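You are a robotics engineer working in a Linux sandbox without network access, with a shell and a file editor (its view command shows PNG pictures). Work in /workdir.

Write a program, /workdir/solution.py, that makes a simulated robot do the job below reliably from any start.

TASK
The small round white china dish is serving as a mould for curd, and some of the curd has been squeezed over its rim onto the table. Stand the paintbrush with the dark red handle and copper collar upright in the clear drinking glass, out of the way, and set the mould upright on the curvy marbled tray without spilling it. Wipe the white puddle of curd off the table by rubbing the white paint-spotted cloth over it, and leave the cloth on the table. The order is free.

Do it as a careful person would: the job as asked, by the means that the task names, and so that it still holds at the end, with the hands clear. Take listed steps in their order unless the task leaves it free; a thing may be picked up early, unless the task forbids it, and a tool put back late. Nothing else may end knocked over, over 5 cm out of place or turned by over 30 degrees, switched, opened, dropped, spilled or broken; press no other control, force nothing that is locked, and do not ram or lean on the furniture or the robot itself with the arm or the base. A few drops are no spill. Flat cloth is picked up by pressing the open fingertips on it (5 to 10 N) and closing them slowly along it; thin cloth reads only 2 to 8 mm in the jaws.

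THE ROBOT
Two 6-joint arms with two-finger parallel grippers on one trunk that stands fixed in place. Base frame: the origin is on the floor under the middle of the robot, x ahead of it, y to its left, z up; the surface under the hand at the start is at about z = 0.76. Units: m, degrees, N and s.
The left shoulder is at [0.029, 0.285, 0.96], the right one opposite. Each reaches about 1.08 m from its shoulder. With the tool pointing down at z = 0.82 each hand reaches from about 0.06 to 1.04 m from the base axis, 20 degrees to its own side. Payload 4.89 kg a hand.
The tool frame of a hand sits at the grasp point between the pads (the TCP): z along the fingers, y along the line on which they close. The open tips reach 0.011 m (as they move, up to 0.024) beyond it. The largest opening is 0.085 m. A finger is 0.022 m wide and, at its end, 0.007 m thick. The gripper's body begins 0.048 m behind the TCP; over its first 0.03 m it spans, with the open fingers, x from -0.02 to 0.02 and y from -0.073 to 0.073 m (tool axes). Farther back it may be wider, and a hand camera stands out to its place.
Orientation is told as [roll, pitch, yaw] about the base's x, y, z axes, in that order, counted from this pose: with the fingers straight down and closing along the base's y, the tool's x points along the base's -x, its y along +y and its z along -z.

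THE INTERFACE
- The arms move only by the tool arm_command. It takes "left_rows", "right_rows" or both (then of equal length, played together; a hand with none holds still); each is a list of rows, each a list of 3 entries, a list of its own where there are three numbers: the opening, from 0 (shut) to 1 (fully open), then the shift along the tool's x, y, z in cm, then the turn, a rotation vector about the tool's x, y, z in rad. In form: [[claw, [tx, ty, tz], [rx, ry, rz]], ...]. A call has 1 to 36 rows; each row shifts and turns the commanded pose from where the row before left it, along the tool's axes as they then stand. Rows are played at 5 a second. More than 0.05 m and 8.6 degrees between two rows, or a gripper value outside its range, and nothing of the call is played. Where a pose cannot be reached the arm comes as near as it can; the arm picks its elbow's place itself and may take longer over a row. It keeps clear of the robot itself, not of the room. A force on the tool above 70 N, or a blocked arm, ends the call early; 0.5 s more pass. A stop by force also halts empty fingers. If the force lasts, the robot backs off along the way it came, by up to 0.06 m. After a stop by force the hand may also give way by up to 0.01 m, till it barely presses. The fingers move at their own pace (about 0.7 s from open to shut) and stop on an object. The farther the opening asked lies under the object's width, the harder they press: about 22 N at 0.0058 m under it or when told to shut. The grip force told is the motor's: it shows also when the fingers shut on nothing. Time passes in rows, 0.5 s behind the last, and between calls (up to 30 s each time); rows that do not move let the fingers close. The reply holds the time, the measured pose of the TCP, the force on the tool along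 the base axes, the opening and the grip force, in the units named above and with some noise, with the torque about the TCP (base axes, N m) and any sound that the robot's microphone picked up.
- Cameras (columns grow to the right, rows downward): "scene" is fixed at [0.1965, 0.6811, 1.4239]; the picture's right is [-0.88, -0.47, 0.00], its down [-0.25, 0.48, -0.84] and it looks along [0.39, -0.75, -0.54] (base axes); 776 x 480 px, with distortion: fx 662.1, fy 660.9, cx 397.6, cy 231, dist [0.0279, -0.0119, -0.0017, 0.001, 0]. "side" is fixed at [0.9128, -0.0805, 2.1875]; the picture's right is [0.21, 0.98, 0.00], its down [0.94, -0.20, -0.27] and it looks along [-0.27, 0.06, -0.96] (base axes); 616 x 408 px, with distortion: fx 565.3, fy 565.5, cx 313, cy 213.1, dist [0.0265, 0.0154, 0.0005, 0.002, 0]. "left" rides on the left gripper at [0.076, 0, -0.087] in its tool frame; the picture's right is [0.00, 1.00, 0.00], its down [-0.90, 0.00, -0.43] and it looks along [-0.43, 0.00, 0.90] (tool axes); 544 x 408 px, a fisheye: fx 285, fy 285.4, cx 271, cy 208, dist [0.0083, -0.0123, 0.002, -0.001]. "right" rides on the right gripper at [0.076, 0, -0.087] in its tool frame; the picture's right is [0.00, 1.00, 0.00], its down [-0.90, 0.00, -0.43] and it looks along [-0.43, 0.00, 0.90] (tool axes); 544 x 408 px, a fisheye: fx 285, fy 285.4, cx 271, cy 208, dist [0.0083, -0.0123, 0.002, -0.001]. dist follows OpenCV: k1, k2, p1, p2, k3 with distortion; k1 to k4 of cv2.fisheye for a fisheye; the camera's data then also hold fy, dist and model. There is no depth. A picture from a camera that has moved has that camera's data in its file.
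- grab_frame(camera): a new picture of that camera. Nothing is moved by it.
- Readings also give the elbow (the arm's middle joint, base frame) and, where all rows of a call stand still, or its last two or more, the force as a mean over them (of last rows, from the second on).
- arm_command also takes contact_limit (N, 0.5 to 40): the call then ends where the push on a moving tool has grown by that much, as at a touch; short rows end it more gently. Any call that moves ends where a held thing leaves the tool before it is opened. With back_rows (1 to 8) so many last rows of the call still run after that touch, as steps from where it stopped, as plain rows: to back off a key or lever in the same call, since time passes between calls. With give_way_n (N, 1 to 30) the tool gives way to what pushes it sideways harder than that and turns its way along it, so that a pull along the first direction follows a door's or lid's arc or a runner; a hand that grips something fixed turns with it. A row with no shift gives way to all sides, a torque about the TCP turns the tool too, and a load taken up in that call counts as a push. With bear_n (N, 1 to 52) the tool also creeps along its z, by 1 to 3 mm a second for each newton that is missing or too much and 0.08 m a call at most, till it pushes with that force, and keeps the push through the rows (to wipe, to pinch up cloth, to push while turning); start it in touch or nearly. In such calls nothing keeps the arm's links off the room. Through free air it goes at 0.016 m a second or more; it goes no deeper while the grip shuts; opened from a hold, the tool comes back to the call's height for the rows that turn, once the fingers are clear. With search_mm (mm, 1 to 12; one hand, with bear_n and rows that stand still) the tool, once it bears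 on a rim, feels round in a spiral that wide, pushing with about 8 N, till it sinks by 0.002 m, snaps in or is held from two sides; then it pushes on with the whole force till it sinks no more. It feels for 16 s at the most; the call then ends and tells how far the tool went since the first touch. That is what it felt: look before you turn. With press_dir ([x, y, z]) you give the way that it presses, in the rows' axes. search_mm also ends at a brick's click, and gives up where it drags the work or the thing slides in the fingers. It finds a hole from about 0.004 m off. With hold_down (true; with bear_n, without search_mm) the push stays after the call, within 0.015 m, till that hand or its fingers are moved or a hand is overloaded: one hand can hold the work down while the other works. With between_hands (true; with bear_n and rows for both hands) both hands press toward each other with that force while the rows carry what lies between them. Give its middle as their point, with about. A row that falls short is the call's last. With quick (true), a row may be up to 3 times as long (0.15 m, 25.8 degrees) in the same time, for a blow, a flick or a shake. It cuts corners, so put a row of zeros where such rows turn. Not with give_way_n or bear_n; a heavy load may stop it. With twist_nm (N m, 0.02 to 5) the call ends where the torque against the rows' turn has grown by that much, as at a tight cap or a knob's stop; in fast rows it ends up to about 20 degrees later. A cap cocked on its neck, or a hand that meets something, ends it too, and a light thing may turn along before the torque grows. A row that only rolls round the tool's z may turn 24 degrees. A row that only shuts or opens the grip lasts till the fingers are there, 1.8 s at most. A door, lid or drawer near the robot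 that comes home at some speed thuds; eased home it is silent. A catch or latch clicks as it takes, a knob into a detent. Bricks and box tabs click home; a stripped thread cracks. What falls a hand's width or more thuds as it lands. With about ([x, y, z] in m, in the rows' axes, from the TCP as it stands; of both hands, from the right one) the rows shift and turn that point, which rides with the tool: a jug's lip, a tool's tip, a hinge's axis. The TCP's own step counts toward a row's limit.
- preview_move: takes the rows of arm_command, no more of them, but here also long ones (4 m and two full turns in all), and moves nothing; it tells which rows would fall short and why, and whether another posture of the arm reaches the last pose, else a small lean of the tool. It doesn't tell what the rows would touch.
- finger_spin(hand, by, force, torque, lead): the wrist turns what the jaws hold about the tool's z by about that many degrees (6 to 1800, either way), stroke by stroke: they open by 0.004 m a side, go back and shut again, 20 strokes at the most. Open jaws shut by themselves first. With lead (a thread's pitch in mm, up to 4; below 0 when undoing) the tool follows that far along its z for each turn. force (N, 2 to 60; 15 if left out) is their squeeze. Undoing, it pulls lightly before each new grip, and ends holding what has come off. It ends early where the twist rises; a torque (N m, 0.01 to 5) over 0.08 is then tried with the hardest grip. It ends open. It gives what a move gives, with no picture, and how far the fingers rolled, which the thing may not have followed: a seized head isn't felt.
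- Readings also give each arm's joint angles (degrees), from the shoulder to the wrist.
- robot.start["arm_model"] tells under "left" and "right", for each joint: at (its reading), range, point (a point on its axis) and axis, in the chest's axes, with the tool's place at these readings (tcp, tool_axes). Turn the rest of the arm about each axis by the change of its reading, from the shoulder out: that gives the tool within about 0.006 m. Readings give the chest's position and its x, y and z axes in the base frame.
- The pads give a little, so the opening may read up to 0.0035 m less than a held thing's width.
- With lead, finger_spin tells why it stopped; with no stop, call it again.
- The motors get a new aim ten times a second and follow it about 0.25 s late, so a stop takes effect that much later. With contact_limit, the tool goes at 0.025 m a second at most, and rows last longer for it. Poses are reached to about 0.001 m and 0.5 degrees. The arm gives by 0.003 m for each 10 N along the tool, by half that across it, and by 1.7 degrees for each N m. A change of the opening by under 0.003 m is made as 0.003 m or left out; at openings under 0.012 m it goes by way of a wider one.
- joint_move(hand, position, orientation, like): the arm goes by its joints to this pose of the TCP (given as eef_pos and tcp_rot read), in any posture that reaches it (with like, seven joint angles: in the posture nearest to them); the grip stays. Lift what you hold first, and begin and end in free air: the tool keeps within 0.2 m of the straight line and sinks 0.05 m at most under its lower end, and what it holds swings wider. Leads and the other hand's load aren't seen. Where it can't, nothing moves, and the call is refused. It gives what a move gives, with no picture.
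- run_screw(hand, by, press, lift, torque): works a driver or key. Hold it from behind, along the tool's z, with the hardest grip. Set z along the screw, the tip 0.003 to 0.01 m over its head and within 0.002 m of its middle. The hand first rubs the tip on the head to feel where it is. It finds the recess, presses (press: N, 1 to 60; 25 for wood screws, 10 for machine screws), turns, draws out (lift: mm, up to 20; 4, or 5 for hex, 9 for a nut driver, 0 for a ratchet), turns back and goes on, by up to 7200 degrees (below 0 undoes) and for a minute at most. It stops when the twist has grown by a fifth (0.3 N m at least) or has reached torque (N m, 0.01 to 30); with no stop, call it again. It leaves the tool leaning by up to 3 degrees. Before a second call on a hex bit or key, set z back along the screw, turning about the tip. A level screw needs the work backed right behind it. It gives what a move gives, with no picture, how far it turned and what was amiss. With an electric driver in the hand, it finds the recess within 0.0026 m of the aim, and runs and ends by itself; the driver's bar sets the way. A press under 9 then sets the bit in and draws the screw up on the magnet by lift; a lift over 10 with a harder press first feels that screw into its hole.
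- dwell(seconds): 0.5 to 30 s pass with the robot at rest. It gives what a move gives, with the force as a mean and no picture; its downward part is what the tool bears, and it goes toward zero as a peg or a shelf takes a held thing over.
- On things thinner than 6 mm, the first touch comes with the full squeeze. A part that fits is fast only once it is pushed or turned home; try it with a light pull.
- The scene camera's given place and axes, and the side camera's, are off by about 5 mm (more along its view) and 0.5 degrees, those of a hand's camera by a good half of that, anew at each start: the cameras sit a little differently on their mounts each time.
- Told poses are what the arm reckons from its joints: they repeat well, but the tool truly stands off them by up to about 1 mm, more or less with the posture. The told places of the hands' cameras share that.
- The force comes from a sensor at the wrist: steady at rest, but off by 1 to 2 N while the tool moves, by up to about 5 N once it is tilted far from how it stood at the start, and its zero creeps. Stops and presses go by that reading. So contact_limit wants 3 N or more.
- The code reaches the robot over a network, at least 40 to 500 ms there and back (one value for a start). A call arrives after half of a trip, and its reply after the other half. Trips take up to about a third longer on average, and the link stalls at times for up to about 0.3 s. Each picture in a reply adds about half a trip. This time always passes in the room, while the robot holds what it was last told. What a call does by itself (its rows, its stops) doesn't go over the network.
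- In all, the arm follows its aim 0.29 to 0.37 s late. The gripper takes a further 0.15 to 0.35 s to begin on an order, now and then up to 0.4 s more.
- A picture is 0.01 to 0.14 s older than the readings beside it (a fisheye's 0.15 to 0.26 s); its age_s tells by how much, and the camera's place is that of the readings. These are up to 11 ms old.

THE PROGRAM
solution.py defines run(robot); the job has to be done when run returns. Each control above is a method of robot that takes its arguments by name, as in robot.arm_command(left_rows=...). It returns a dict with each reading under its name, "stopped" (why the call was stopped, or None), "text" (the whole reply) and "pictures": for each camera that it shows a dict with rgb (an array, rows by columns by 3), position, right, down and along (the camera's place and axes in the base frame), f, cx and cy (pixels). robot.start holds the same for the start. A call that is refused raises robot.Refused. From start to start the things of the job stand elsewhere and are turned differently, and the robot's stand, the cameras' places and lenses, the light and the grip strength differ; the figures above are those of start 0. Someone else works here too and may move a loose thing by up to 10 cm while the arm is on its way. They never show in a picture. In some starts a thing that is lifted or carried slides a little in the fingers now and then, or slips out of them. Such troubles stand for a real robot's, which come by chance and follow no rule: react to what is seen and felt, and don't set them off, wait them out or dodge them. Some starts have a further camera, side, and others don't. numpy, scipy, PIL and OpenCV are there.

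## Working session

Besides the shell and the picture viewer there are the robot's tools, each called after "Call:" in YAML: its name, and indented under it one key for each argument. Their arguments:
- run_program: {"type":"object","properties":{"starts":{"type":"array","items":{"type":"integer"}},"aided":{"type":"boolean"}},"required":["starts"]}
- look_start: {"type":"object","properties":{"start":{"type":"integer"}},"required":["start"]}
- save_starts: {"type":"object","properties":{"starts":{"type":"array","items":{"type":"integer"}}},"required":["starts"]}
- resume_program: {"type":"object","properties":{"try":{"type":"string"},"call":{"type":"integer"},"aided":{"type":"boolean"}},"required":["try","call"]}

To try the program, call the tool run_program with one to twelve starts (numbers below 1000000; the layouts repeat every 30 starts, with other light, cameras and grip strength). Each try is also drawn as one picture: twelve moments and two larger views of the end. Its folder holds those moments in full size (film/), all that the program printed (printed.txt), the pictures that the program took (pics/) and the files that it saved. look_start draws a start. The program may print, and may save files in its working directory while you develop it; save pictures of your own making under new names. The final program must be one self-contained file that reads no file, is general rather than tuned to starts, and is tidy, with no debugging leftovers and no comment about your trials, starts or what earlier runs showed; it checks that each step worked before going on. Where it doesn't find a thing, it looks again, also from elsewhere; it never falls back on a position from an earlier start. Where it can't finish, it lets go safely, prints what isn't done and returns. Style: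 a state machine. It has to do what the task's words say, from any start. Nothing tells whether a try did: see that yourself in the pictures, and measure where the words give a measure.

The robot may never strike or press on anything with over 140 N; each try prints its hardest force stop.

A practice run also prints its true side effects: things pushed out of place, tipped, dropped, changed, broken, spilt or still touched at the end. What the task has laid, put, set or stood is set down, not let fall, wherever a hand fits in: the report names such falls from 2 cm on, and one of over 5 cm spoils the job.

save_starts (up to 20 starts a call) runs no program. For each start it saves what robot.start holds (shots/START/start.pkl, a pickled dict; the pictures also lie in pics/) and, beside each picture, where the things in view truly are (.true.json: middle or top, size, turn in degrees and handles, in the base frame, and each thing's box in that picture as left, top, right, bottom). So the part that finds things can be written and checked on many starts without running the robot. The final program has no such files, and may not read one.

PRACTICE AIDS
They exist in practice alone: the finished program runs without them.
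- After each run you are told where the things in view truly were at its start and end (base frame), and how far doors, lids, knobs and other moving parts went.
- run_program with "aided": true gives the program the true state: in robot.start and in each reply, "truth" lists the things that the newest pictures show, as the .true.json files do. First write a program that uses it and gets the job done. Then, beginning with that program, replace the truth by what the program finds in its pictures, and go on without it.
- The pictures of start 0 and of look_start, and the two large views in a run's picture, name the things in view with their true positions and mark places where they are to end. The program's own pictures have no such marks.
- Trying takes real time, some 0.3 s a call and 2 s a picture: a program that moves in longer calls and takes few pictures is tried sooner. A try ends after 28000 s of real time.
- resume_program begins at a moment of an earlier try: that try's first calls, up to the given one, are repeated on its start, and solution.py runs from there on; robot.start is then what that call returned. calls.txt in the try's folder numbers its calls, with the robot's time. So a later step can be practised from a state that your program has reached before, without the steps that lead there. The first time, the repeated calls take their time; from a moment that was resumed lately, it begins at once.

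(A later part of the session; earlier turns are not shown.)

```bash
cd /workdir; cat src/b_vision.py
```

```text
# ---------------------------------------------------------------- seeing

class View:
    """A picture of a hand's fisheye camera, as logarithms of its colours, with the gripper masked out."""

    def __init__(self, picture, pose, opening, offset):
        self.pose = pose
        self.place = np.array(picture["position"], float) + pose.axes @ offset
        self.axes = np.array([picture["right"], picture["down"], picture["along"]], float)
        self.focal = np.array([picture["f"], picture["fy"]])
        self.middle = np.array([picture["cx"], picture["cy"]])
        self.bend = np.append(np.array(picture["dist"], float)[::-1], 1.0)
        rgb = np.asarray(picture["rgb"], np.float32)
        self.colour = np.log(rgb + 12.0)
        self.light = self.colour.mean(axis=2)
        self.white = float(np.percentile(self.light[:230], 75))
        self.glare = np.log(252 + 12.0) - self.white
        self.free = np.ones(self.light.shape, np.float32)
        inner = max(1200.0 * opening - 8.0, 5.0)
        finger = np.array([[inner, -54], [inner + 42, -54], [inner + 85, 2], [300, 60], [300, 150],
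                           [0, 150], [0, 77], [0.9 * inner, 77]])
        for side in (-1, 1):
            cv2.fillPoly(self.free, [np.int32(self.project(pose.position[None]) + finger * [side, 1])], 0.0)

    def project(self, points):
        local = (points - self.place) @ self.axes.T
        aside = np.hypot(local[..., 0], local[..., 1]) + 1e-9
        angle = np.arctan2(aside, local[..., 2])
        radius = angle * np.polyval(self.bend, angle ** 2)
        pixels = local[..., :2] * (radius / aside)[..., None] * self.focal + self.middle
        return np.where(angle[..., None] < 1.02, pixels, -99.0).astype(np.float32)

    def sees(self, pixels):
        return read(self.free, pixels, cv2.BORDER_CONSTANT) > 0.99


class Chart:
    """A level grid over the work area, or round a place, onto which pictures are laid."""

    def __init__(self, near=None, half=0.16, step=0.00075):
        if near is None:
            (x0, x1, y0, y1), step = WORK_AREA, max(step, 0.0015)
        else:
            x0, x1, y0, y1 = near[0] - half, near[0] + half, near[1] - half, near[1] + half
        self.step = step
        self.grid = np.dstack(np.meshgrid(np.arange(x0, x1, step), np.arange(y0, y1, step), indexing="ij"))

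    def lay(self, view, z):
        """The view's colours on the plane at height z, with white as 0, and how sharply it sees each place."""
        points = np.dstack([self.grid, np.full(self.grid.shape[:2], z)])
        pixels = view.project(points)
        sharpness = 0.4 ** 2 * (view.place[2] - z) / np.linalg.norm(points - view.place, axis=2) ** 3
        return read(view.colour, pixels) - view.white, view.sees(pixels) * np.minimum(sharpness, 1.0) ** 2

    def blur(self, image, size):
        return cv2.GaussianBlur(image.astype(np.float32), (0, 0), max(0.9, size / self.step))

    def median(self, image, size):
        coarse = cv2.resize(image, None, fx=15 * self.step / size, fy=15 * self.step / size, interpolation=cv2.INTER_AREA)
        coarse = ndimage.median_filter(coarse, size=(15, 15, 1)[:image.ndim])
        return cv2.resize(coarse, image.shape[1::-1])

    def disc(self, radius):
        return cv2.getStructuringElement(cv2.MORPH_ELLIPSE, (2 * round(radius / self.step) + 1,) * 2)

    def widen(self, mask, radius):
        return ndimage.distance_transform_edt(~mask) * self.step <= radius if mask.any() else mask

    def around(self, point, radius):
        return np.linalg.norm(self.grid - point[:2], axis=2) < radius

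    def peak(self, score, least):
        """The place of the highest score, or None if that is under least."""
        index = np.unravel_index(np.argmax(score), score.shape)
        return at(self.grid[index], TABLE) if score[index] >= least else None


def read(image, pixels, border=cv2.BORDER_REPLICATE):
    return cv2.remap(image, pixels[..., 0], pixels[..., 1], cv2.INTER_LINEAR, borderMode=border)


def spread(image, kernel):
    kernel = (kernel / np.abs(kernel).sum()).astype(np.float32)
    return cv2.filter2D(image.astype(np.float32), -1, kernel, borderType=cv2.BORDER_CONSTANT)


def patches_of(mask):
    labels, count = ndimage.label(mask)
    return (labels == label for label in range(1, count + 1))


def sideways(pixels, ahead):
    """Unit vectors in the picture, square to the way from pixels to ahead."""
    way = (ahead - pixels)[..., ::-1] * np.float32([1, -1])
    return way / (np.linalg.norm(way, axis=-1, keepdims=True) + 1e-6)


def search(score, start, scatter, count=600, rounds=9):
    """Maximise score(rows of parameters) by ever narrower sampling; gives the best row and its score."""
    random = np.random.default_rng(0)
    best, scatter = np.atleast_2d(start).astype(float), np.array(scatter, float)
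    for _ in range(rounds):
        rows = best[random.integers(len(best), size=count)] + random.normal(size=(count, len(scatter))) * scatter
        rows = np.vstack([best, rows])
        scores = score(rows)
        best, scatter = rows[np.argsort(-scores)[:10]], scatter * 0.62
    return best[0], float(scores.max())


def camera_offset(views):
    """How far a camera sits off its told place, in tool axes, judged by the tips of the open fingers."""
    corners = np.array([[11, 7, 2], [11, 7, 9], [11, 0, 9], [-11, 0, 9], [-11, 0, -9]]) / 1000.0
    corners[:, 1] += FULL_OPENING / 2
    outline = corners[:-1] + np.linspace(0.1, 0.9, 7)[:, None, None] * np.diff(corners, axis=0)

    def score(offsets):
        total = 0.0
        for view, side in product(views, (-1, 1)):
            points = (outline * [1, side, 1] - offsets[:, None, None]) @ view.pose.axes.T + view.pose.position
            pixels = view.project(points).reshape(len(offsets), -1, 2)
            pixels, out = pixels[:, :-4], sideways(pixels[:, :-4], pixels[:, 4:]) * np.float32(-1.2 * side)
            total += np.tanh(read(view.light, pixels + out) - read(view.light, pixels - out)).mean(axis=1)
        return total

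    return search(score, np.zeros(3), [0.003] * 3, count=1500)[0]


# -- round things

def edges(chart, light):
    """Sharp edges as complex numbers: a strength from 0 to 1, at twice the angle of their normal."""
    along_x, along_y = np.gradient(chart.blur(light, 0.0007) - chart.blur(light, 0.003), chart.step)
    slope = along_x + 1j * along_y
    return slope ** 2 / (np.abs(slope) ** 2 + 15.0 ** 2)


def dark_lines(chart, light):
    """Thin dark lines, in the same form as edges."""
    depth = cv2.morphologyEx(chart.blur(light, 0.0005), cv2.MORPH_BLACKHAT, chart.disc(0.004))
    along_x, along_y = np.gradient(chart.blur(light, 0.0012))
    (xx, xy), yy = np.gradient(along_x), np.gradient(along_y, axis=1)
    bend = xx - yy + 2j * xy
    return bend / (np.abs(bend) + 1e-4) * depth ** 2 / (depth ** 2 + 0.12 ** 2) * (xx + yy > 0)


def ring_scores(views, chart, z, radius, feature, shades, width=0.001):
    """How well a level ring fits at each place, where the band inside it lies between two shades."""
    span = np.arange(-round(radius / chart.step) - 8, round(radius / chart.step) + 9) * chart.step
    offset = span[:, None] + 1j * span[None, :]
    outside = np.abs(offset) - radius
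    ring, band = np.exp(-0.5 * (outside / width) ** 2), np.abs(outside + 0.018) < 0.005
    normal = np.exp(2j * np.angle(offset))
    total, weight = 0.0, 0.0
    for view in views:
        colour, seen = chart.lay(view, z)
        light = colour.mean(axis=2)
        field = feature(chart, light) * seen
        fit = (spread(field.real, ring * normal.real) + spread(field.imag, ring * normal.imag)) * 2 / np.pi
        shade = spread(light * seen, band) / (spread(seen, band) + 1e-3)
        fit *= np.clip(1.0 + 5.0 * np.minimum(shade - shades[0], shades[1] - shade), 0.0, 1.0)
        if len(views) > 1:
            fit = cv2.dilate(fit, chart.disc(0.003)) + 0.1 * fit
        total, weight = total + fit, weight + spread(seen, ring)
    return total / np.maximum(weight, 0.7)


def find_glass(views, near=None):
    chart = Chart(near)
    scores = ring_scores(views, chart, GLASS_RIM, GLASS_RADIUS, dark_lines, (-0.7, 1.0))
    return chart.peak(scores, 0.45 if near is None else 0.36)


def find_dish(views, near=None, floor=TABLE):
    chart = Chart(near)
    return chart.peak(ring_scores(views, chart, floor + DISH_HEIGHT, DISH_RADIUS, edges, (-0.2, 1.0)), 0.51)


def find_tray(views, near=None):
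    """The middle of the tray's large lobe."""
    chart = Chart(near, 0.19, 0.001)
    scores = ring_scores(views, chart, TRAY_RIM, TRAY_LOBE, edges, (-1.0, -0.1), 0.0018)
    return chart.peak(scores, 0.33 if near is None else 0.39)


def find_ornament(views, tray):
    """A post for the reddish thing that stands on the tray, if there is one."""
    chart = Chart(tray, 0.17, 0.003)
    laid = [chart.lay(view, TRAY_RIM + 0.025) for view in views]
    red = sum(np.clip(colour[..., 0] - colour[..., 1], 0.0, 0.3) * seen for colour, seen in laid)
    red = chart.blur(red, 0.015) / np.maximum(chart.blur(sum(seen for _, seen in laid), 0.015), 0.1)
    place = chart.peak(red * chart.around(tray, 0.11), 0.12)
    return [] if place is None else [Post(place, 0.034, TRAY_RIM + 0.04)]


def find_clutter(views):
    """Posts wherever all pictures show something dark at the height of the glass's rim."""
    chart = Chart(step=0.005)
    laid = [chart.lay(view, GLASS_RIM) for view in views]
    dark = sum((colour.mean(axis=2) < -0.4) & (seen > 0.02) for colour, seen in laid)
    seeing = sum(seen > 0.02 for _, seen in laid)
    solid = ndimage.binary_erosion((dark == seeing) & (seeing > 1))[::3, ::3]
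    outline = solid & ~ndimage.binary_erosion(solid)
    return [Post(place, 0.03, GLASS_RIM + 0.08) for place in chart.grid[::3, ::3][outline]]


# -- the brush

def brush_scores(views, feet, axes):
    """How well brushes fit the pictures: a dark handle that ends at the foot, a copper collar, dark bristles."""
    pieces = ([-7, -4, -1.5], np.linspace(1, 137, 20), np.linspace(146, 176, 8), [140, 143, 180, 183])
    along = np.concatenate(pieces) / 1000.0
    parts = np.repeat(np.eye(len(pieces)), [len(piece) for piece in pieces], axis=0)
    radius = np.interp(along, [0.0, 0.06, 0.115, 0.145, 0.18], [0.0015, 0.003, 0.004, 0.0032, 0.0018])
    by_shade = along < 0.139
    points = feet[:, None] + along[:, None] * axes[:, None]
    total, weight = 0.0, 0.3
    for view in views:
        pixels = view.project(points)
        across = sideways(pixels, view.project(points + 0.002 * axes[:, None]))
        half = (radius * view.focal[0] / np.linalg.norm(points - view.place, axis=2))[..., None].astype(np.float32)
        inside, beside = (np.stack([read(view.colour, pixels + side * across * reach) for side in (-1, 1)])
                          for reach in (0.5 * half, half + 1.5))
        darker = np.tanh((beside.mean(axis=3) - inside.mean(axis=3).min(axis=0)) / 0.6)
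        redder = np.tanh(((inside.mean(axis=0) - beside) @ np.float32([1, 0, -1])) / 0.35)
        fit = np.where(by_shade, darker, redder)
        flank = across * (half + 1.5) * np.float32(by_shade)[:, None]
        seen = view.sees(pixels + flank) & view.sees(pixels - flank)
        total += ((fit.min(axis=0) + fit.mean(axis=0)) / 2 * seen) @ parts
        weight += seen @ parts
    beyond, handle, collar, past_collar = (total / weight).T
    return 0.55 * handle + 0.45 * np.minimum(collar, handle + 0.1) - 0.08 * (np.abs(beyond) + np.abs(past_collar))


def best_stick(sticks, oddness, starts, scatter, least):
    """The best of the brushes that sticks(rows) describes, from each start (views, rows); None if it fits badly."""
    fits = [search(lambda rows: brush_scores(views, *sticks(rows)) - oddness(rows), start, scatter)
            for views, start in starts]
    row, fit = max(fits, key=lambda fit: fit[1], default=(None, 0.0))
    return Stick(*(part[0] for part in sticks(row[None]))) if fit >= least else None


def copper_spots(view, chart, z):
    """Small places that are redder than what lies round them."""
    colour, seen = chart.lay(view, z)
    red = chart.blur(colour[..., 0] - colour[..., 2], 0.002)
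    red = cv2.morphologyEx(red, cv2.MORPH_TOPHAT, chart.disc(0.008)) * (seen > 0.1)
    peaks = (red == cv2.dilate(red, chart.disc(0.008))) & (red > 0.12)
    return chart.grid[peaks][np.argsort(-red[peaks])[:25]]


def find_lying_brush(views, near=None):
    """Rows hold the place of the collar's middle, and the azimuth and slope of the brush."""
    def sticks(rows):
        azimuths, slopes = np.radians(rows[:, 3:].T)
        axes = np.column_stack([np.cos(azimuths) * np.cos(slopes), np.sin(azimuths) * np.cos(slopes), np.sin(slopes)])
        return rows[:, :3] - 0.16 * axes, axes

    def oddness(rows):
        low = np.minimum(sticks(rows)[0][:, 2], rows[:, 2])
        return 20.0 * np.abs(low - np.clip(low, TABLE + 0.002, TRAY_RIM + 0.003)) + 0.002 * np.abs(rows[:, 4])

    chart = Chart(near, 0.25, 0.0015)
    guesses = []
    for view, z in product(views, (TABLE + 0.003, TRAY_RIM + 0.002)):
        for x, y in copper_spots(view, chart, z):
            rows = np.array([[x, y, z, azimuth, 0.0] for azimuth in np.arange(0.0, 360.0, 1.5)])
            scores = brush_scores([view], *sticks(rows))
            guesses.append((scores.max(), [view], rows[np.argmax(scores)]))
    starts = [guess[1:] for guess in sorted(guesses, key=lambda guess: -guess[0])[:4 + 2 * len(views)]]
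    return best_stick(sticks, oddness, starts, [0.004, 0.004, 0.004, 1.5, 1.5], 0.6)


def find_held_brush(view, held):
    """The brush in tool axes. Rows hold how far it has slid, shifted and turned between the pads."""
    across = np.array([0.0, 1.0, 0.0])
    axis = unit(held.axis * [1, 0, 1])
    normal, length = np.cross(axis, across), -held.foot @ axis
    grip = (held.foot + axis * length) * [1, 0, 1]

    def sticks(rows):
        axes = axis + np.outer(rows[:, 3], normal) + np.outer(rows[:, 4], across)
        axes /= np.linalg.norm(axes, axis=1, keepdims=True)
        feet = grip + np.outer(rows[:, 1], normal) + np.outer(rows[:, 2], across) - axes * (length + rows[:, :1])
        return view.pose.position + feet @ view.pose.axes.T, axes @ view.pose.axes.T

    starts = [([view], [slide, 0, 0, turn, 0]) for slide, turn in product((-0.015, 0.0, 0.015), (-0.2, 0.0, 0.2))]
    brush = best_stick(sticks, lambda rows: np.abs(rows) @ [0.5, 5.0, 1.0, 0.25, 0.3], starts,
                       [0.005, 0.001, 0.001, 0.06, 0.015], 0.35)
    return brush and in_tool(view.pose, brush)


def find_standing_brush(views, glass):
    """Rows hold where the brush meets the glass's floor and where it passes the rim, from the glass's axis."""
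    def sticks(rows):
        feet = np.column_stack([glass[:2] + rows[:, :2], np.full(len(rows), GLASS_FLOOR + 0.001)])
        axes = np.column_stack([rows[:, 2:] - rows[:, :2], np.full(len(rows), GLASS_RIM - GLASS_FLOOR)])
        return feet, axes / np.linalg.norm(axes, axis=1, keepdims=True)

    def oddness(rows):
        outside = np.maximum(np.hypot(rows[:, 0], rows[:, 1]) - BRUSH_AT_RIM, 0.0)
        return 30.0 * (outside + np.maximum(np.abs(np.hypot(rows[:, 2], rows[:, 3]) - BRUSH_AT_RIM) - 0.003, 0.0))

    feet = [foot for foot in product(np.arange(-0.03, 0.031, 0.005), repeat=2) if np.hypot(*foot) < BRUSH_AT_RIM]
    rows = np.array([[*foot, *heading(azimuth)[:2] * BRUSH_AT_RIM] for foot in feet for azimuth in range(0, 360, 4)])
    likeliest = rows[np.argsort(-brush_scores(views, *sticks(rows)))[:30]]
    return best_stick(sticks, oddness, [(views, likeliest)], [0.003] * 4, 0.38)


# -- the cloth and the curd

def find_cloth(views, near=None, glass=None):
    """The middle of a cluster of small, faint violet, green and pink spots with no gaudy paint among them.

    Dark places rule a cluster out as well, except near a known place, where they may be the cloth's folds.
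    """
    chart = Chart(near, 0.2, 0.0015)
    total, weight = 0.0, 0.0
    for view in views:
        colour, seen = chart.lay(view, TABLE + 0.004)
        colour = chart.blur(colour, 0.0015)
        foreign = (np.ptp(colour, axis=2) > 0.5) | (colour.mean(axis=2) < -0.8) & (near is None)
        red, green, blue = np.moveaxis(colour - chart.blur(colour, 0.012), 2, 0)
        tints = np.dstack([blue - np.maximum(red, green), green - np.maximum(red, blue), red - np.maximum(green, blue)])
        tints = cv2.morphologyEx(np.maximum(tints, 0.0), cv2.MORPH_TOPHAT, chart.disc(0.007))
        total = total + np.dstack([np.clip(tints / 0.02 - 1.0, 0.0, 1.0), foreign]) * seen[..., None]
        weight = weight + seen
    shares = chart.blur(total, 0.025) / np.maximum(chart.blur(weight, 0.025), 0.2)[..., None]
    scores = np.cbrt(shares[..., :3].prod(axis=2))
    scores *= np.maximum(1.0 - cv2.dilate(shares[..., 3], chart.disc(0.025)) / 0.06, 0.0)
    if near is not None:
        scores *= chart.around(near, 0.13)
    if glass is not None:
        scores *= ~chart.around(glass, 0.1)
    return chart.peak(chart.blur(scores, 0.018), 0.006)


def find_puddle(views, dish):
    """Points of a smooth patch, other than the dish, that is lighter and creamier than the bare table round it."""
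    chart = Chart()
    total, weight = 0.0, 1e-3
    for view in views:
        colour, seen = chart.lay(view, TABLE + 0.002)
        seen *= colour.max(axis=2) < view.glare
        total, weight = total + (colour - chart.median(colour, 0.22)) * seen[..., None], weight + seen
    colour = chart.blur(total / weight[..., None], 0.002)
    light = colour.mean(axis=2)
    cream = np.minimum(colour[..., 0] - colour[..., 2], 0.06) + 0.4 * np.minimum(light, 0.08)
    best, best_fit = None, -0.035
    for patch in patches_of(ndimage.binary_opening((cream > 0.03) & (light > 0.0), chart.disc(0.005))):
        points = chart.grid[patch]
        if 0.0015 < len(points) * chart.step ** 2 < 0.014 and (dish is None or gap(points.mean(axis=0), dish) > 0.05):
            border = chart.widen(patch, 0.03) & ~chart.widen(patch, 0.01)
            fit = cream[patch].mean() - 2.0 * (np.abs(light[border]).mean() + light[patch].std())
            if fit > best_fit:
                best, best_fit = points, fit
    return best


def find_smears(view, middle, posts):
    """The patches of curd, as points, that are left between the posts; None if the picture cannot tell."""
    chart = Chart(middle, 0.18)
    colour, seen = chart.lay(view, TABLE + 0.001)
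    if np.mean(((seen > 0) & (colour.min(axis=2) < view.glare))[chart.around(middle, 0.1)]) < 0.8:
        return None
    colour = chart.blur(colour, 0.0008)
    light, blue = colour.mean(axis=2), colour[..., 2] - colour[..., 1]
    foreign = (light < -0.6) | (blue - np.median(blue) > 0.08) | (seen == 0)
    bare = ~chart.widen(ndimage.binary_opening(foreign, chart.disc(0.001)), 0.012) & chart.around(middle, 0.16)
    for post in posts:
        bare &= ~chart.around(post.centre, post.radius + 0.04)
    relief = np.abs(light - chart.median(light, 0.03))
    marks = bare & (relief > max(0.03, 7.0 * np.median(relief)))
    smears = [chart.grid[patch & marks] for patch in patches_of(chart.widen(marks, 0.008))]
    return [smear for smear in smears if len(smear) * chart.step ** 2 > SMALL_DROP]
```

```bash
cd /workdir; cat dev/trouble.py dev/sc1.py; cat dev/patch_log.py; cat dev/rep.py; ls runs/015_start78
```

```text
# deliberate troubles, by the left hand's start place
import os
SC=[None]
_play=Hand.play
def play(self,rows,**o):
    sc=SC[0]
    if sc and sc[0]=='drop' and self.load==sc[1] and len(rows)>3 and not o.get('contact_limit'):
        sc[2]-=1
        if sc[2]==0:
            k=min(36,int(len(rows)*sc[3])); _play(self,rows[:k],**o); z=[0,0,0]
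            self.robot.arm_command(**{self.side+'_rows':[[0.3 if sc[1]!='dish' else 0.2,z,z]]*4})
            if sc[1]=='dish': self.robot.arm_command(**{self.side+'_rows':[[0.2,[0,0,-0.5],z]]})
            return _play(self,[[0,z,z]]*5)
    return _play(self,rows,**o)
Hand.play=play
_locate=Job.locate
def locate(self,name,find,near,*a):
    r=_locate(self,name,find,near,*a); sc=SC[0]
    if sc and sc[0]=='move' and name in sc[1]:
        d=np.array(sc[1].pop(name)+[0]); r=Stick(r.foot+d,r.axis) if name=='brush' else r+d; setattr(self.scene,name,r)
    return r
Job.locate=locate
_carry=Job.carry_brush
def carry_brush(self):
    sc=SC[0]
    if sc and sc[0]=='move' and 'glass' in sc[1]: self.scene.glass=self.scene.glass+(sc[1].pop('glass')+[0])
    return _carry(self)
Job.carry_brush=carry_brush
_stance=Job.best_stance
def best_stance(self):
    st=_stance(self); sc=SC[0]
    if sc and sc[0]=='lean' and sc[1]: side=sc[1].pop(); return st._replace(side=side,lean=-7,at_rim=0.0)
    return st
Job.best_stance=best_stance
_run=run
_init=Job.__init__
def init(self,robot):
    _init(self,robot); self.done|=SKIP
Job.__init__=init
def run(robot):
    key=int(np.argmin(np.linalg.norm(np.array([[0.5332, 0.174, 1.1075, 0.5997, -0.2683, 1.1646], [0.5202, 0.2087, 1.0699, 0.5255, -0.1949, 1.0745], [0.5867, 0.2277, 1.0719, 0.5667, -0.2627, 1.1272], [0.6092, 0.2794, 1.1216, 0.5039, -0.2461, 1.0971], [0.5304, 0.1796, 1.1332, 0.5212, -0.2055, 1.1307], [0.5242, 0.1993, 1.1062, 0.5705, -0.2546, 1.1011], [0.5437, 0.1376, 1.1324, 0.5912, -0.2517, 1.0938], [0.5269, 0.192, 1.0731, 0.59, -0.2633, 1.1586], [0.5348, 0.1666, 1.0899, 0.6471, -0.3439, 1.1246], [0.4671, 0.0818, 1.1454, 0.5849, -0.3336, 1.1231], [0.5155, 0.2201, 1.0816, 0.5719, -0.2149, 1.0724], [0.528, 0.188, 1.1608, 0.5203, -0.2086, 1.1158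], [0.5356, 0.1642, 1.1411, 0.6091, -0.302, 1.1056], [0.5348, 0.168, 1.1725, 0.5277, -0.1874, 1.1599], [0.5424, 0.2937, 1.1194, 0.6533, -0.2652, 1.0766], [0.5575, 0.2634, 1.1474, 0.5287, -0.1862, 1.1184], [0.5228, 0.2027, 1.1585, 0.5727, -0.3401, 1.1445], [0.5239, 0.2005, 1.1082, 0.5864, -0.1785, 1.1246], [0.4678, 0.0771, 1.1529, 0.4734, -0.3007, 1.1543], [0.6574, 0.358, 1.1015, 0.5404, -0.1503, 1.0982], [0.5861, 0.294, 1.0882, 0.5441, -0.2659, 1.1625], [0.5306, 0.1794, 1.1696, 0.5083, -0.2367, 1.112], [0.5298, 0.1843, 1.1488, 0.4965, -0.2598, 1.1676], [0.5348, 0.1669, 1.1042, 0.4686, -0.3076, 1.1402], [0.5693, 0.3215, 1.1213, 0.5007, -0.2521, 1.1651], [0.5083, 0.2359, 1.1041, 0.6701, -0.2724, 1.0715], [0.6514, 0.3216, 1.1067, 0.5933, -0.2939, 1.1384], [0.5259, 0.1942, 1.1234, 0.5155, -0.2192, 1.146], [0.5089, 0.2347, 1.1452, 0.5844, -0.2964, 1.1151], [0.5124, 0.2274, 1.1696, 0.5307, -0.1807, 1.1688]])-(robot.start['left_eef_pos']+robot.start['right_eef_pos']),axis=1)))
    SC[0]=SCEN[key%len(SCEN)]; print('scenario',SC[0]); _run(robot)
SKIP={'puddle'}
SCEN=[['drop','brush',1,0.9],['drop','brush',3,0.6],['drop','brush',4,0.7],['drop','brush',5,0.5],['drop','dish',2,0.7],['drop','dish',3,0.3],
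 ['lean',[0,90,180]],['lean',[-90,45]],['move',{'brush':[-0.07,-0.06],'glass':[0.07,0.07],'dish':[0.06,-0.07],'tray':[0.03,-0.09]}],['move',{'brush':[0.02,0.09],'glass':[-0.09,0.02],'dish':[-0.03,0.02],'tray':[-0.09,0.02]}]]


# ================= development only =================
import pickle, sys, json, traceback
class Spy:
    def __init__(s, robot):
        s.r=robot; s.start=robot.start; s.Refused=robot.Refused; s.last=robot.start; s.log=[]; s.f=open('trace.txt','w'); s.n=0; s.T={}; s.note(robot.start)
    def note(s,r):
        for t in r.get('truth',[]):
            if t['name']!='brush tuft': s.T[t['name']]=t
        s.tufts=[t['centre'] for t in r.get('truth',[]) if t['name']=='brush tuft']
    def where(s):
        return '/'.join(f.name for f in traceback.extract_stack()[:-2] if f.name not in('run','<module>','play','call') and 'solution' in f.filename)
    def __getattr__(s,name):
        def call(**k):
            r=getattr(s.r,name)(**k); s.n+=1; s.note(r); w=s.where()
            if 'left_eef_pos' in r: s.last=r
            L=s.last; tr=''
            if 'truth' in r:
                now={t['name']:t for t in r['truth']}
                for n in ('dark red round brush','water glass','china mixing dish','marbled tray','blotting cloth'):
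                    if n in now: tr+=' %s%s%s'%(n.split()[-1][:2],str(now[n]['centre']).replace(' ',''),now[n].get('tilt',''))
            if name=='arm_command':
                h='left' if 'left_rows' in k else 'right'
                o={a:b for a,b in k.items() if 'rows' not in a}
                s.f.write('%d %s %s n%d %s t%.0f %s %s F%s w%.4f g%.0f q%s %s |%s\n'%(s.n,w,h[0],len(k[h+'_rows']),o or '',L['clock'],L[h+'_eef_pos'],L[h+'_tcp_rot'],L[h+'_force'],L[h+'_grip_width'],L[h+'_finger_force'],[round(q) for q in L[h+'_joint angles']],r['stopped'] or '',tr))
                extra=[x for x in r if not x.startswith(('left','right','chest')) and x not in('stopped','text','clock','truth','pictures')]
                if extra: s.f.write('    EXTRA %s\n'%{x:r[x] for x in extra})
            elif name=='grab_frame':
                c=k['camera']
                s.log.append(dict(n=s.n,where=w,cam=c,pic=r['pictures'][c],T=dict(s.T),tufts=s.tufts,read={a:b for a,b in L.items() if a.startswith(('left','right'))}))
                s.f.write('%d %s LOOK %s |%s\n'%(s.n,w,c,tr))
            s.f.flush()
            return r
        return call
SPY=None
def run(robot):
    global SPY
    SPY=Spy(robot)
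    try: Job(SPY).run()
    finally:
        for e in SPY.log:
            e['pic']=dict(e['pic']); e['pic']['png']=cv2.imencode('.png',np.asarray(e['pic'].pop('rgb')))[1]
        pickle.dump(SPY.log,open('log.pkl','wb'))
def _t(n):
    t=SPY.T.get(n); return None if t is None else np.array(t['centre'],float)
_BEST=[0]
_peak0,_search0=Chart.peak,search
def _peak(self,score,least): _BEST[0]=max(_BEST[0],float(score.max())); return _peak0(self,score,least)
def search(*a,**k):
    r=_search0(*a,**k); _BEST[0]=max(_BEST[0],r[1]); return r
Chart.peak=_peak
def _wrap(name,describe):
    f=globals()[name]
    def g(*a,**k):
        _BEST[0]=0; r=f(*a,**k)
        try: d='None' if r is None else describe(r,*a)
        except Exception as e: d='?'
        SPY.f.write('   SEE %s %s s%.3f\n'%(name[5:],d,_BEST[0])); return r
    globals()[name]=g
def _e(p,n,k=2):
    t=_t(n); return str(np.round(p[:k],3)) if t is None else 'err'+str(np.round((p-t)[:k]*1000).astype(int))
def _b(b): return _e(b.foot+b.axis*0.0885,'dark red round brush',3)+' lean %.0f/%s'%(lean_of(b.axis),SPY.T.get('dark red round brush',{}).get('tilt'))
_wrap('find_glass',lambda r,*a:_e(r,'water glass'))
_wrap('find_dish',lambda r,*a:_e(r,'china mixing dish'))
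_wrap('find_cloth',lambda r,*a:_e(r,'blotting cloth'))
_wrap('find_tray',lambda r,*a:_e(r+heading(SPY.T['marbled tray']['yaw']+90)*0.046 if 'marbled tray' in SPY.T else r,'marbled tray'))
_wrap('find_lying_brush',lambda r,*a:_b(r))
_wrap('find_standing_brush',lambda r,*a:_b(r))
_wrap('find_held_brush',lambda r,v,h:_b(in_base(v.pose,r))+' d%s'%np.round((r.foot-h.foot)*1000))
_wrap('find_puddle',lambda r,*a:'%d %s'%(len(r)*0.0225,np.round(r.mean(0),3)))
_wrap('find_smears',lambda r,v,m,p:str([(int(len(s)*0.5625),*np.round((s.mean(0)-m[:2])*1000).astype(int).tolist()) for s in r]))
import sys,glob,re
# rep.py RUN [keys]: compact report of what was seen
keys=sys.argv[2:]
for d in sorted(glob.glob('/workdir/runs/'+sys.argv[1]+'*')):
    try: L=open(d+'/trace.txt').read().split('\n')
    except: continue
    out=[];st=''
    for l in L:
        if l.startswith('   SEE'):
            t=l[7:].replace('_brush','').replace('err','')
            if not keys or any(k in t or k in st for k in keys): out.append(re.sub(r'\[ +','[',re.sub(' +',' ',t)))
        elif l and l[0].isdigit():
            s=l.split()[1].split('/')[0]
            if s!=st and (not keys or 'states' in keys): out.append('<%s %s>'%(l.split()[0],s))
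            st=s
    print(d.split('/')[-1],'; '.join(out))
calls.txt
film
film.png
log.pkl
pics
printed.txt
solution.py
trace.txt
```

```bash
cd /workdir; cat runs/015_start78/printed.txt | head -40; grep -n "" runs/015_start78/trace.txt | cut -d'|' -f1 | cut -c1-230 | sed -n '1,400p' | grep -n -E "dish|recover|survey" | sed -n '14,110p' | cut -d: -f3-
```

```text
scenario ['move', {'brush': [-0.07, -0.06], 'glass': [0.07, 0.07], 'dish': [0.06, -0.07], 'tray': [0.03, -0.09]}]
Setback: the tray is not under the dish
Setback: the left arm fell short of its goal
Setback: the tray is not under the dish
Setback: the dish is not in the fingers
Setback: the left arm fell short of its goal
Setback: the left arm fell short of its goal
Setback: the left arm fell short of its goal
Setback: the left arm fell short of its goal
Setback: the left arm fell short of its goal
Setback: the left arm fell short of its goal
Setback: the left arm fell short of its goal
Setback: the left arm fell short of its goal
Setback: the left arm fell short of its goal
Setback: the left arm fell short of its goal
Setback: the left arm fell short of its goal
Setback: the left arm fell short of its goal
Setback: the left arm fell short of its goal
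Setback: the left arm fell short of its goal
Setback: the left arm fell short of its goal
Setback: the left arm fell short of its goal
Setback: the left arm fell short of its goal
Setback: the left arm fell short of its goal
Setback: the left arm fell short of its goal
Not done: the mould is not on the tray
14 survey/scan/look r n2  t18 [0.6205, -0.1989, 1.0696] [0.0, -0.1, -0.1] F[-0.4, 0.2, -0.1] w0.0852 g0 q[9, 14, 0, 85, 99, 90, 9]  
15 survey/scan/look LOOK right 
16 survey/scan/travel/move r n8  t21 [0.8003, -0.2003, 1.0688] [0.1, -11.7, 0.2] F[-1.0, 0.7, -1.2] w0.0852 g0 q[7, 32, 0, 63, 107, 91, 7]  
17 survey/scan/look r n2  t22 [0.7998, -0.2002, 1.069] [0.1, -11.8, 0.2] F[-1.0, 0.7, -0.9] w0.0852 g0 q[7, 32, 0, 64, 107, 91, 7]  
18 survey/scan/look LOOK right 
   SEE dish err[0 1] s0.799
77 pick_dish/locate/locate/look_at/travel/move l n9  t134 [0.7667, -0.0315, 1.0308] [0.0, -0.2, -40.2] F[-0.2, -0.4, -0.6] w0.0848 g0 q[23, 53, 0, 29, 82, 90, -17]  
78 pick_dish/locate/locate/look_at/travel/move l n7  t136 [0.8461, 0.1163, 1.0293] [0.3, -4.8, -12.5] F[-0.2, -0.5, 0.8] w0.0848 g0 q[12, 49, 0, 38, 91, 90, 0]  
79 pick_dish/locate/locate/look_at/look l n2  t137 [0.846, 0.1158, 1.0294] [0.3, -4.8, -12.5] F[-0.1, -0.6, 0.8] w0.0848 g0 q[12, 49, 0, 38, 91, 90, 0]  
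80 pick_dish/locate/locate/look_at/look LOOK left 
81 pick_dish/locate/locate/look_at/travel/move l n22  t142 [0.3875, -0.3699, 1.0303] [0.3, -5.2, -58.7] F[0.3, -0.5, 0.3] w0.0848 g0 q[59, 52, 0, 33, 90, 90, 0]  
82 pick_dish/locate/locate/look_at/look l n2  t144 [0.3877, -0.3697, 1.0303] [0.3, -5.2, -58.7] F[0.4, -0.2, 0.4] w0.0848 g0 q[58, 52, 0, 33, 90, 90, 0]  
83 pick_dish/locate/locate/look_at/look LOOK left 
   SEE dish err[-3  1] s0.760
84 pick_dish/travel/move l n9  t146 [0.3833, -0.3622, 1.0307] [-0.1, -0.3, -94.4] F[0.9, -0.4, 0.5] w0.0260 g0 q[58, 55, 0, 24, 80, 90, -36]  
85 pick_dish/travel/move l n9  t149 [0.4027, -0.4088, 1.0294] [11.8, 0.0, -130.0] F[1.2, -0.2, -0.5] w0.0260 g0 q[60, 57, 0, 25, 93, 94, -70]  
86 pick_dish/travel/move l n7  t151 [0.4029, -0.409, 0.8886] [11.8, 0.0, -130.0] F[-0.2, 0.2, 0.4] w0.0260 g0 q[60, 58, 0, 43, 113, 94, -70]  
87 pick_dish/look l n2  t152 [0.4029, -0.4089, 0.8888] [11.8, 0.0, -130.0] F[-0.1, 0.1, 0.2] w0.0260 g0 q[60, 58, 0, 43, 113, 94, -70]  
88 pick_dish/look LOOK left 
   SEE dish err[0 1] s0.820
89 pick_dish/locate/locate/look_at/travel/rise/move l n7  t154 [0.4022, -0.4081, 1.0291] [12.1, -0.1, -130.0] F[0.1, -0.2, -0.4] w0.0848 g0 q[60, 56, 0, 26, 94, 94, -70]  
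90 pick_dish/locate/locate/look_at/travel/move l n12  t157 [0.6272, -0.1871, 1.031] [0.1, 0.3, -73.4] F[0.3, -0.2, 0.6] w0.0848 g0 q[38, 51, 0, 32, 83, 90, -36]  
91 pick_dish/locate/locate/look_at/travel/move l n12  t160 [0.8518, 0.0352, 1.0295] [-0.1, -10.2, -17.6] F[0.0, -0.6, 0.0] w0.0848 g0 q[17, 53, 0, 33, 96, 90, 0]  
92 pick_dish/locate/locate/look_at/look l n2  t161 [0.8517, 0.035, 1.0296] [0.0, -10.3, -17.6] F[-0.1, -0.8, -0.1] w0.0848 g0 q[17, 53, 0, 33, 96, 90, 0]  
93 pick_dish/locate/locate/look_at/look LOOK left 
94 pick_dish/locate/locate/look_at/travel/move l n20  t166 [0.3871, -0.3693, 1.0321] [-0.2, -5.2, -59.0] F[-1.2, -0.9, 0.2] w0.0848 g0 q[58, 51, 0, 33, 90, 90, -1]  
95 pick_dish/locate/locate/look_at/look l n2  t167 [0.3872, -0.3691, 1.0323] [-0.3, -5.3, -59.0] F[-0.9, -0.6, 0.0] w0.0848 g0 q[58, 51, 0, 33, 90, 90, -1]  
96 pick_dish/locate/locate/look_at/look LOOK left 
   SEE dish err[-4  1] s0.787
97 pick_dish/travel/move l n8  t170 [0.3642, -0.3544, 1.0314] [-0.1, 0.1, -94.5] F[0.8, -0.7, 0.4] w0.0264 g0 q[59, 52, 0, 31, 82, 90, -35]  
98 pick_dish/travel/move l n9  t172 [0.3411, -0.3391, 1.03] [11.8, 0.3, -129.9] F[0.0, -1.1, -0.3] w0.0264 g0 q[62, 39, 0, 57, 107, 95, -69]  
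99 pick_dish/travel/move l n7  t174 [0.3412, -0.3405, 0.8878] [12.0, -0.2, -130.3] F[0.2, -0.4, 0.7] w0.0264 g0 q[61, 45, 0, 69, 125, 94, -69]  
100 pick_dish/look l n2  t176 [0.3412, -0.3404, 0.888] [12.0, -0.2, -130.3] F[0.0, -0.2, 0.9] w0.0264 g0 q[61, 44, 0, 69, 125, 94, -69]  
101 pick_dish/look LOOK left 
   SEE dish err[0 3] s0.794
102 pick_dish/travel/move l n4  t177 [0.3559, -0.3442, 0.8275] [11.9, -0.2, -129.8] F[0.0, -0.5, 0.3] w0.0264 g0 q[61, 50, 0, 70, 130, 94, -70]  
103 pick_dish/look l n2  t178 [0.3559, -0.3442, 0.8277] [11.9, -0.2, -129.8] F[0.0, -0.3, 0.3] w0.0264 g0 q[61, 50, 0, 70, 130, 94, -70]  
104 pick_dish/look LOOK left 
   SEE dish err[-2  5] s0.798
105 pick_dish/move l n3  t180 [0.3551, -0.345, 0.8192] [12.0, 0.3, -129.8] F[0.5, -0.6, 0.4] w0.0264 g0 q[61, 50, 0, 70, 131, 95, -69]  
106 pick_dish/feel l n5 {'contact_limit': 3.0} t181 [0.3579, -0.3469, 0.8008] [12.1, 0.3, -130.3] F[0.2, -0.2, 0.1] w0.0264 g0 q[61, 52, 0, 69, 133, 94, -70]  
107 pick_dish/take l n1  t183 [0.3578, -0.3469, 0.801] [11.9, -0.3, -130.3] F[-0.7, -0.2, 1.0] w0.0048 g20 q[60, 52, 0, 70, 133, 94, -70]  
108 pick_dish/take l n2  t184 [0.3578, -0.3468, 0.801] [11.9, -0.3, -130.3] F[-0.7, -0.6, 1.2] w0.0048 g21 q[60, 52, 0, 70, 133, 94, -70]  
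109 carry_dish/move l n7  t186 [0.3581, -0.3464, 0.8344] [12.3, 0.2, -129.8] F[-0.6, -0.3, -1.6] w0.0048 g20 q[61, 49, 0, 69, 130, 95, -70]  
110 carry_dish/move l n10  t188 [0.451, -0.2506, 0.8361] [11.8, 0.2, -129.9] F[-0.4, -0.9, -1.1] w0.0048 g21 q[51, 43, 0, 80, 135, 92, -80]  
111 carry_dish/move l n26  t194 [0.7392, 0.0522, 0.8337] [12.2, -0.1, -130.0] F[0.4, -1.0, -1.2] w0.0048 g21 q[17, 43, 0, 82, 136, 85, -113]  
112 carry_dish/look l n2  t196 [0.7392, 0.0522, 0.8333] [12.2, -0.1, -130.0] F[0.2, -1.1, -1.3] w0.0048 g21 q[17, 43, 0, 82, 136, 85, -113]  
113 carry_dish/look LOOK left 
114 carry_dish/move l n9  t198 [0.8237, 0.144, 0.8343] [12.2, -0.1, -130.0] F[0.2, -0.4, -1.3] w0.0048 g20 q[8, 48, 0, 72, 130, 84, -121]  
115 carry_dish/look l n2  t199 [0.8236, 0.1438, 0.8348] [12.2, -0.1, -130.0] F[0.3, -0.6, -1.1] w0.0048 g21 q[8, 48, 0, 72, 130, 84, -121]  
116 carry_dish/look LOOK left 
117 carry_dish/move l n5  t201 [0.8113, 0.1041, 0.8351] [11.7, 0.1, -130.4] F[-0.3, -0.4, -1.2] w0.0048 g20 q[12, 48, 0, 71, 129, 84, -118]  
118 carry_dish/look l n2  t202 [0.8112, 0.1041, 0.8349] [11.7, 0.1, -130.4] F[0.0, -0.5, -1.2] w0.0048 g21 q[12, 48, 0, 71, 129, 84, -118]  
119 carry_dish/look LOOK left 
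120 carry_dish/move l n5  t204 [0.7967, 0.0665, 0.8356] [12.1, -0.1, -129.9] F[-0.1, -0.2, -0.9] w0.0048 g20 q[15, 48, 0, 71, 130, 85, -115]  
121 carry_dish/look l n2  t205 [0.7967, 0.0665, 0.8353] [12.1, -0.1, -129.9] F[0.3, -0.5, -0.7] w0.0048 g21 q[15, 48, 0, 71, 130, 85, -115]  
122 carry_dish/look LOOK left 
123 recover/put_back l n3  t206 [0.7967, 0.0665, 0.836] [12.1, -0.1, -129.9] F[0.4, -0.4, -1.0] w0.0048 g20 q[15, 48, 0, 71, 130, 85, -115]  
124 recover/put_back l n5  t208 [0.811, 0.1035, 0.8346] [11.5, 0.0, -130.4] F[0.1, -0.6, -1.5] w0.0048 g21 q[12, 48, 0, 71, 129, 84, -118]  
125 recover/put_back l n5  t210 [0.8239, 0.1447, 0.8345] [12.5, 0.2, -130.0] F[0.2, -0.8, -1.1] w0.0048 g21 q[8, 47, 0, 73, 131, 84, -121]  
126 recover/put_back l n9  t212 [0.739, 0.0522, 0.8345] [12.4, -0.2, -130.0] F[0.4, -0.4, -1.3] w0.0048 g20 q[17, 43, 0, 82, 136, 85, -113]  
127 recover/put_back l n26  t218 [0.4501, -0.2515, 0.8363] [11.7, 0.1, -129.9] F[0.1, -0.5, -1.8] w0.0048 g21 q[51, 44, 0, 80, 135, 92, -80]  
128 recover/put_back l n10  t221 [0.3589, -0.3465, 0.8347] [12.1, 0.0, -129.8] F[-0.5, 0.2, -1.3] w0.0048 g20 q[61, 50, 0, 69, 129, 94, -70]  
129 recover/put_back l n4  t222 [0.3582, -0.347, 0.8132] [12.0, 0.0, -130.4] F[-0.1, 0.6, -1.1] w0.0048 g21 q[61, 51, 0, 69, 131, 94, -70]  
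130 recover/put_back/feel l n18 {'contact_limit': 3.0} t224 [0.3585, -0.3472, 0.8009] [12.0, 0.0, -130.3] F[0.4, 0.2, 0.3] w0.0048 g20 q[61, 52, 0, 69, 133, 94, -70] stopped in row 6 (left hand): the force on the tool changed 
131 recover/put_back/release l n4  t226 [0.3585, -0.3472, 0.8009] [12.0, 0.0, -130.3] F[0.4, 0.0, 0.2] w0.0248 g0 q[61, 52, 0, 69, 133, 94, -70]  
132 recover/withdraw/move l n6  t228 [0.3487, -0.3393, 0.8598] [12.0, 0.0, -130.3] F[-0.1, -0.8, -0.7] w0.0248 g0 q[61, 46, 0, 70, 128, 94, -70]  
133 recover/rise/move l n7  t230 [0.3481, -0.339, 1.0297] [12.0, 0.0, -130.3] F[0.2, -0.7, -0.5] w0.0248 g0 q[61, 39, 0, 57, 108, 94, -70]  
134 survey/scan/travel/move l n13  t233 [0.409, -0.0692, 1.0291] [-0.1, -0.1, -71.1] F[-0.5, -0.9, 0.1] w0.0848 g0 q[42, 14, 0, 90, 105, 90, -30]  
135 survey/scan/travel/move l n14  t237 [0.4698, 0.1999, 1.0305] [-0.2, 0.0, -0.2] F[0.1, -1.1, -0.4] w0.0848 g0 q[11, -4, 0, 111, 106, 90, 11]  
136 survey/scan/look l n2  t238 [0.4699, 0.1997, 1.0304] [-0.2, 0.0, -0.3] F[0.2, -1.3, -0.4] w0.0848 g0 q[11, -4, 0, 111, 106, 90, 11]  
137 survey/scan/look LOOK left 
138 survey/scan/travel/move l n9  t240 [0.6903, 0.2015, 1.0304] [0.2, -0.1, 0.2] F[-0.4, -0.5, -0.3] w0.0848 g0 q[8, 23, 0, 78, 102, 90, 8]  
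139 survey/scan/look l n2  t242 [0.69, 0.2016, 1.0305] [0.2, -0.2, 0.2] F[-0.4, -0.3, 0.0] w0.0848 g0 q[8, 23, 0, 78, 102, 90, 8]  
140 survey/scan/look LOOK left 
141 survey/scan/travel/move l n8  t244 [0.8698, 0.2001, 1.0295] [-0.1, -11.8, 0.3] F[-1.1, -0.5, -0.4] w0.0848 g0 q[6, 43, 0, 50, 105, 91, 6]  
142 survey/scan/look l n2  t245 [0.8699, 0.2003, 1.0292] [-0.1, -11.8, 0.3] F[-0.9, -0.4, -0.6] w0.0848 g0 q[6, 43, 0, 50, 105, 91, 6]  
143 survey/scan/look LOOK left 
144 survey/scan/travel/move r n17  t250 [0.469, -0.129, 1.0289] [-0.1, 0.1, 0.2] F[-0.5, 0.4, 0.6] w0.0852 g0 q[20, 1, 0, 106, 107, 90, 20]  
145 survey/scan/look r n2  t251 [0.469, -0.1297, 1.0291] [-0.1, 0.1, 0.2] F[-0.7, 0.1, 1.0] w0.0852 g0 q[20, 1, 0, 106, 107, 90, 20]  
146 survey/scan/look LOOK right 
147 survey/scan/travel/move r n9  t253 [0.6901, -0.1306, 1.0299] [-0.1, 0.1, 0.2] F[-0.7, 1.0, 0.5] w0.0852 g0 q[14, 27, 0, 72, 100, 90, 13]  
148 survey/scan/look r n2  t254 [0.6901, -0.1306, 1.0298] [-0.1, 0.1, 0.2] F[-0.9, 0.7, 0.8] w0.0852 g0 q[14, 27, 0, 72, 100, 90, 13]  
149 survey/scan/look LOOK right 
150 survey/scan/travel/move r n8  t257 [0.87, -0.1309, 1.0306] [0.0, -11.9, -0.2] F[-1.5, 1.1, -0.7] w0.0852 g0 q[11, 47, 0, 43, 102, 92, 11]  
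151 survey/scan/look r n2  t258 [0.8698, -0.1309, 1.0306] [0.0, -11.9, -0.2] F[-1.6, 1.2, -0.9] w0.0852 g0 q[11, 47, 0, 43, 102, 92, 11]  
152 survey/scan/look LOOK right 
   SEE dish err[2 3] s0.592
153 pick_dish/locate/locate/look_at/use/park/travel/move r n22  t267 [0.4186, -0.6394, 1.1283] [0.4, -0.3, -20.0] F[-0.6, 1.0, 0.4] w0.0852 g0 q[-50, -13, 0, 103, 91, 90, -30]  
154 pick_dish/locate/locate/look_at/travel/move l n5  t269 [0.8456, 0.1172, 1.0293] [0.3, -5.0, -12.5] F[0.1, 0.2, -0.2] w0.0848 g0 q[12, 49, 0, 38, 92, 90, 0]  
155 pick_dish/locate/locate/look_at/look l n2  t270 [0.8456, 0.1172, 1.0297] [0.2, -5.0, -12.4] F[0.2, -0.3, -0.4] w0.0848 g0 q[12, 49, 0, 38, 92, 90, 0]  
156 pick_dish/locate/locate/look_at/look LOOK left 
157 pick_dish/locate/locate/look_at/travel/move l n21  t275 [0.385, -0.3621, 1.0304] [-0.1, -4.8, -58.7] F[0.5, -0.1, 0.2] w0.0848 g0 q[58, 50, 0, 36, 90, 90, 0]  
158 pick_dish/locate/locate/look_at/look l n2  t276 [0.3853, -0.3619, 1.0305] [-0.1, -4.9, -58.7] F[0.5, -0.2, 0.0] w0.0848 g0 q[58, 50, 0, 36, 90, 90, 0]  
159 pick_dish/locate/locate/look_at/look LOOK left 
   SEE dish err[-2  2] s0.764
160 pick_dish/travel/move l n8  t279 [0.3266, -0.3738, 1.0296] [12.1, -0.1, -90.1] F[0.1, -0.4, 0.2] w0.0264 g0 q[65, 49, 0, 39, 93, 101, -25]  
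```

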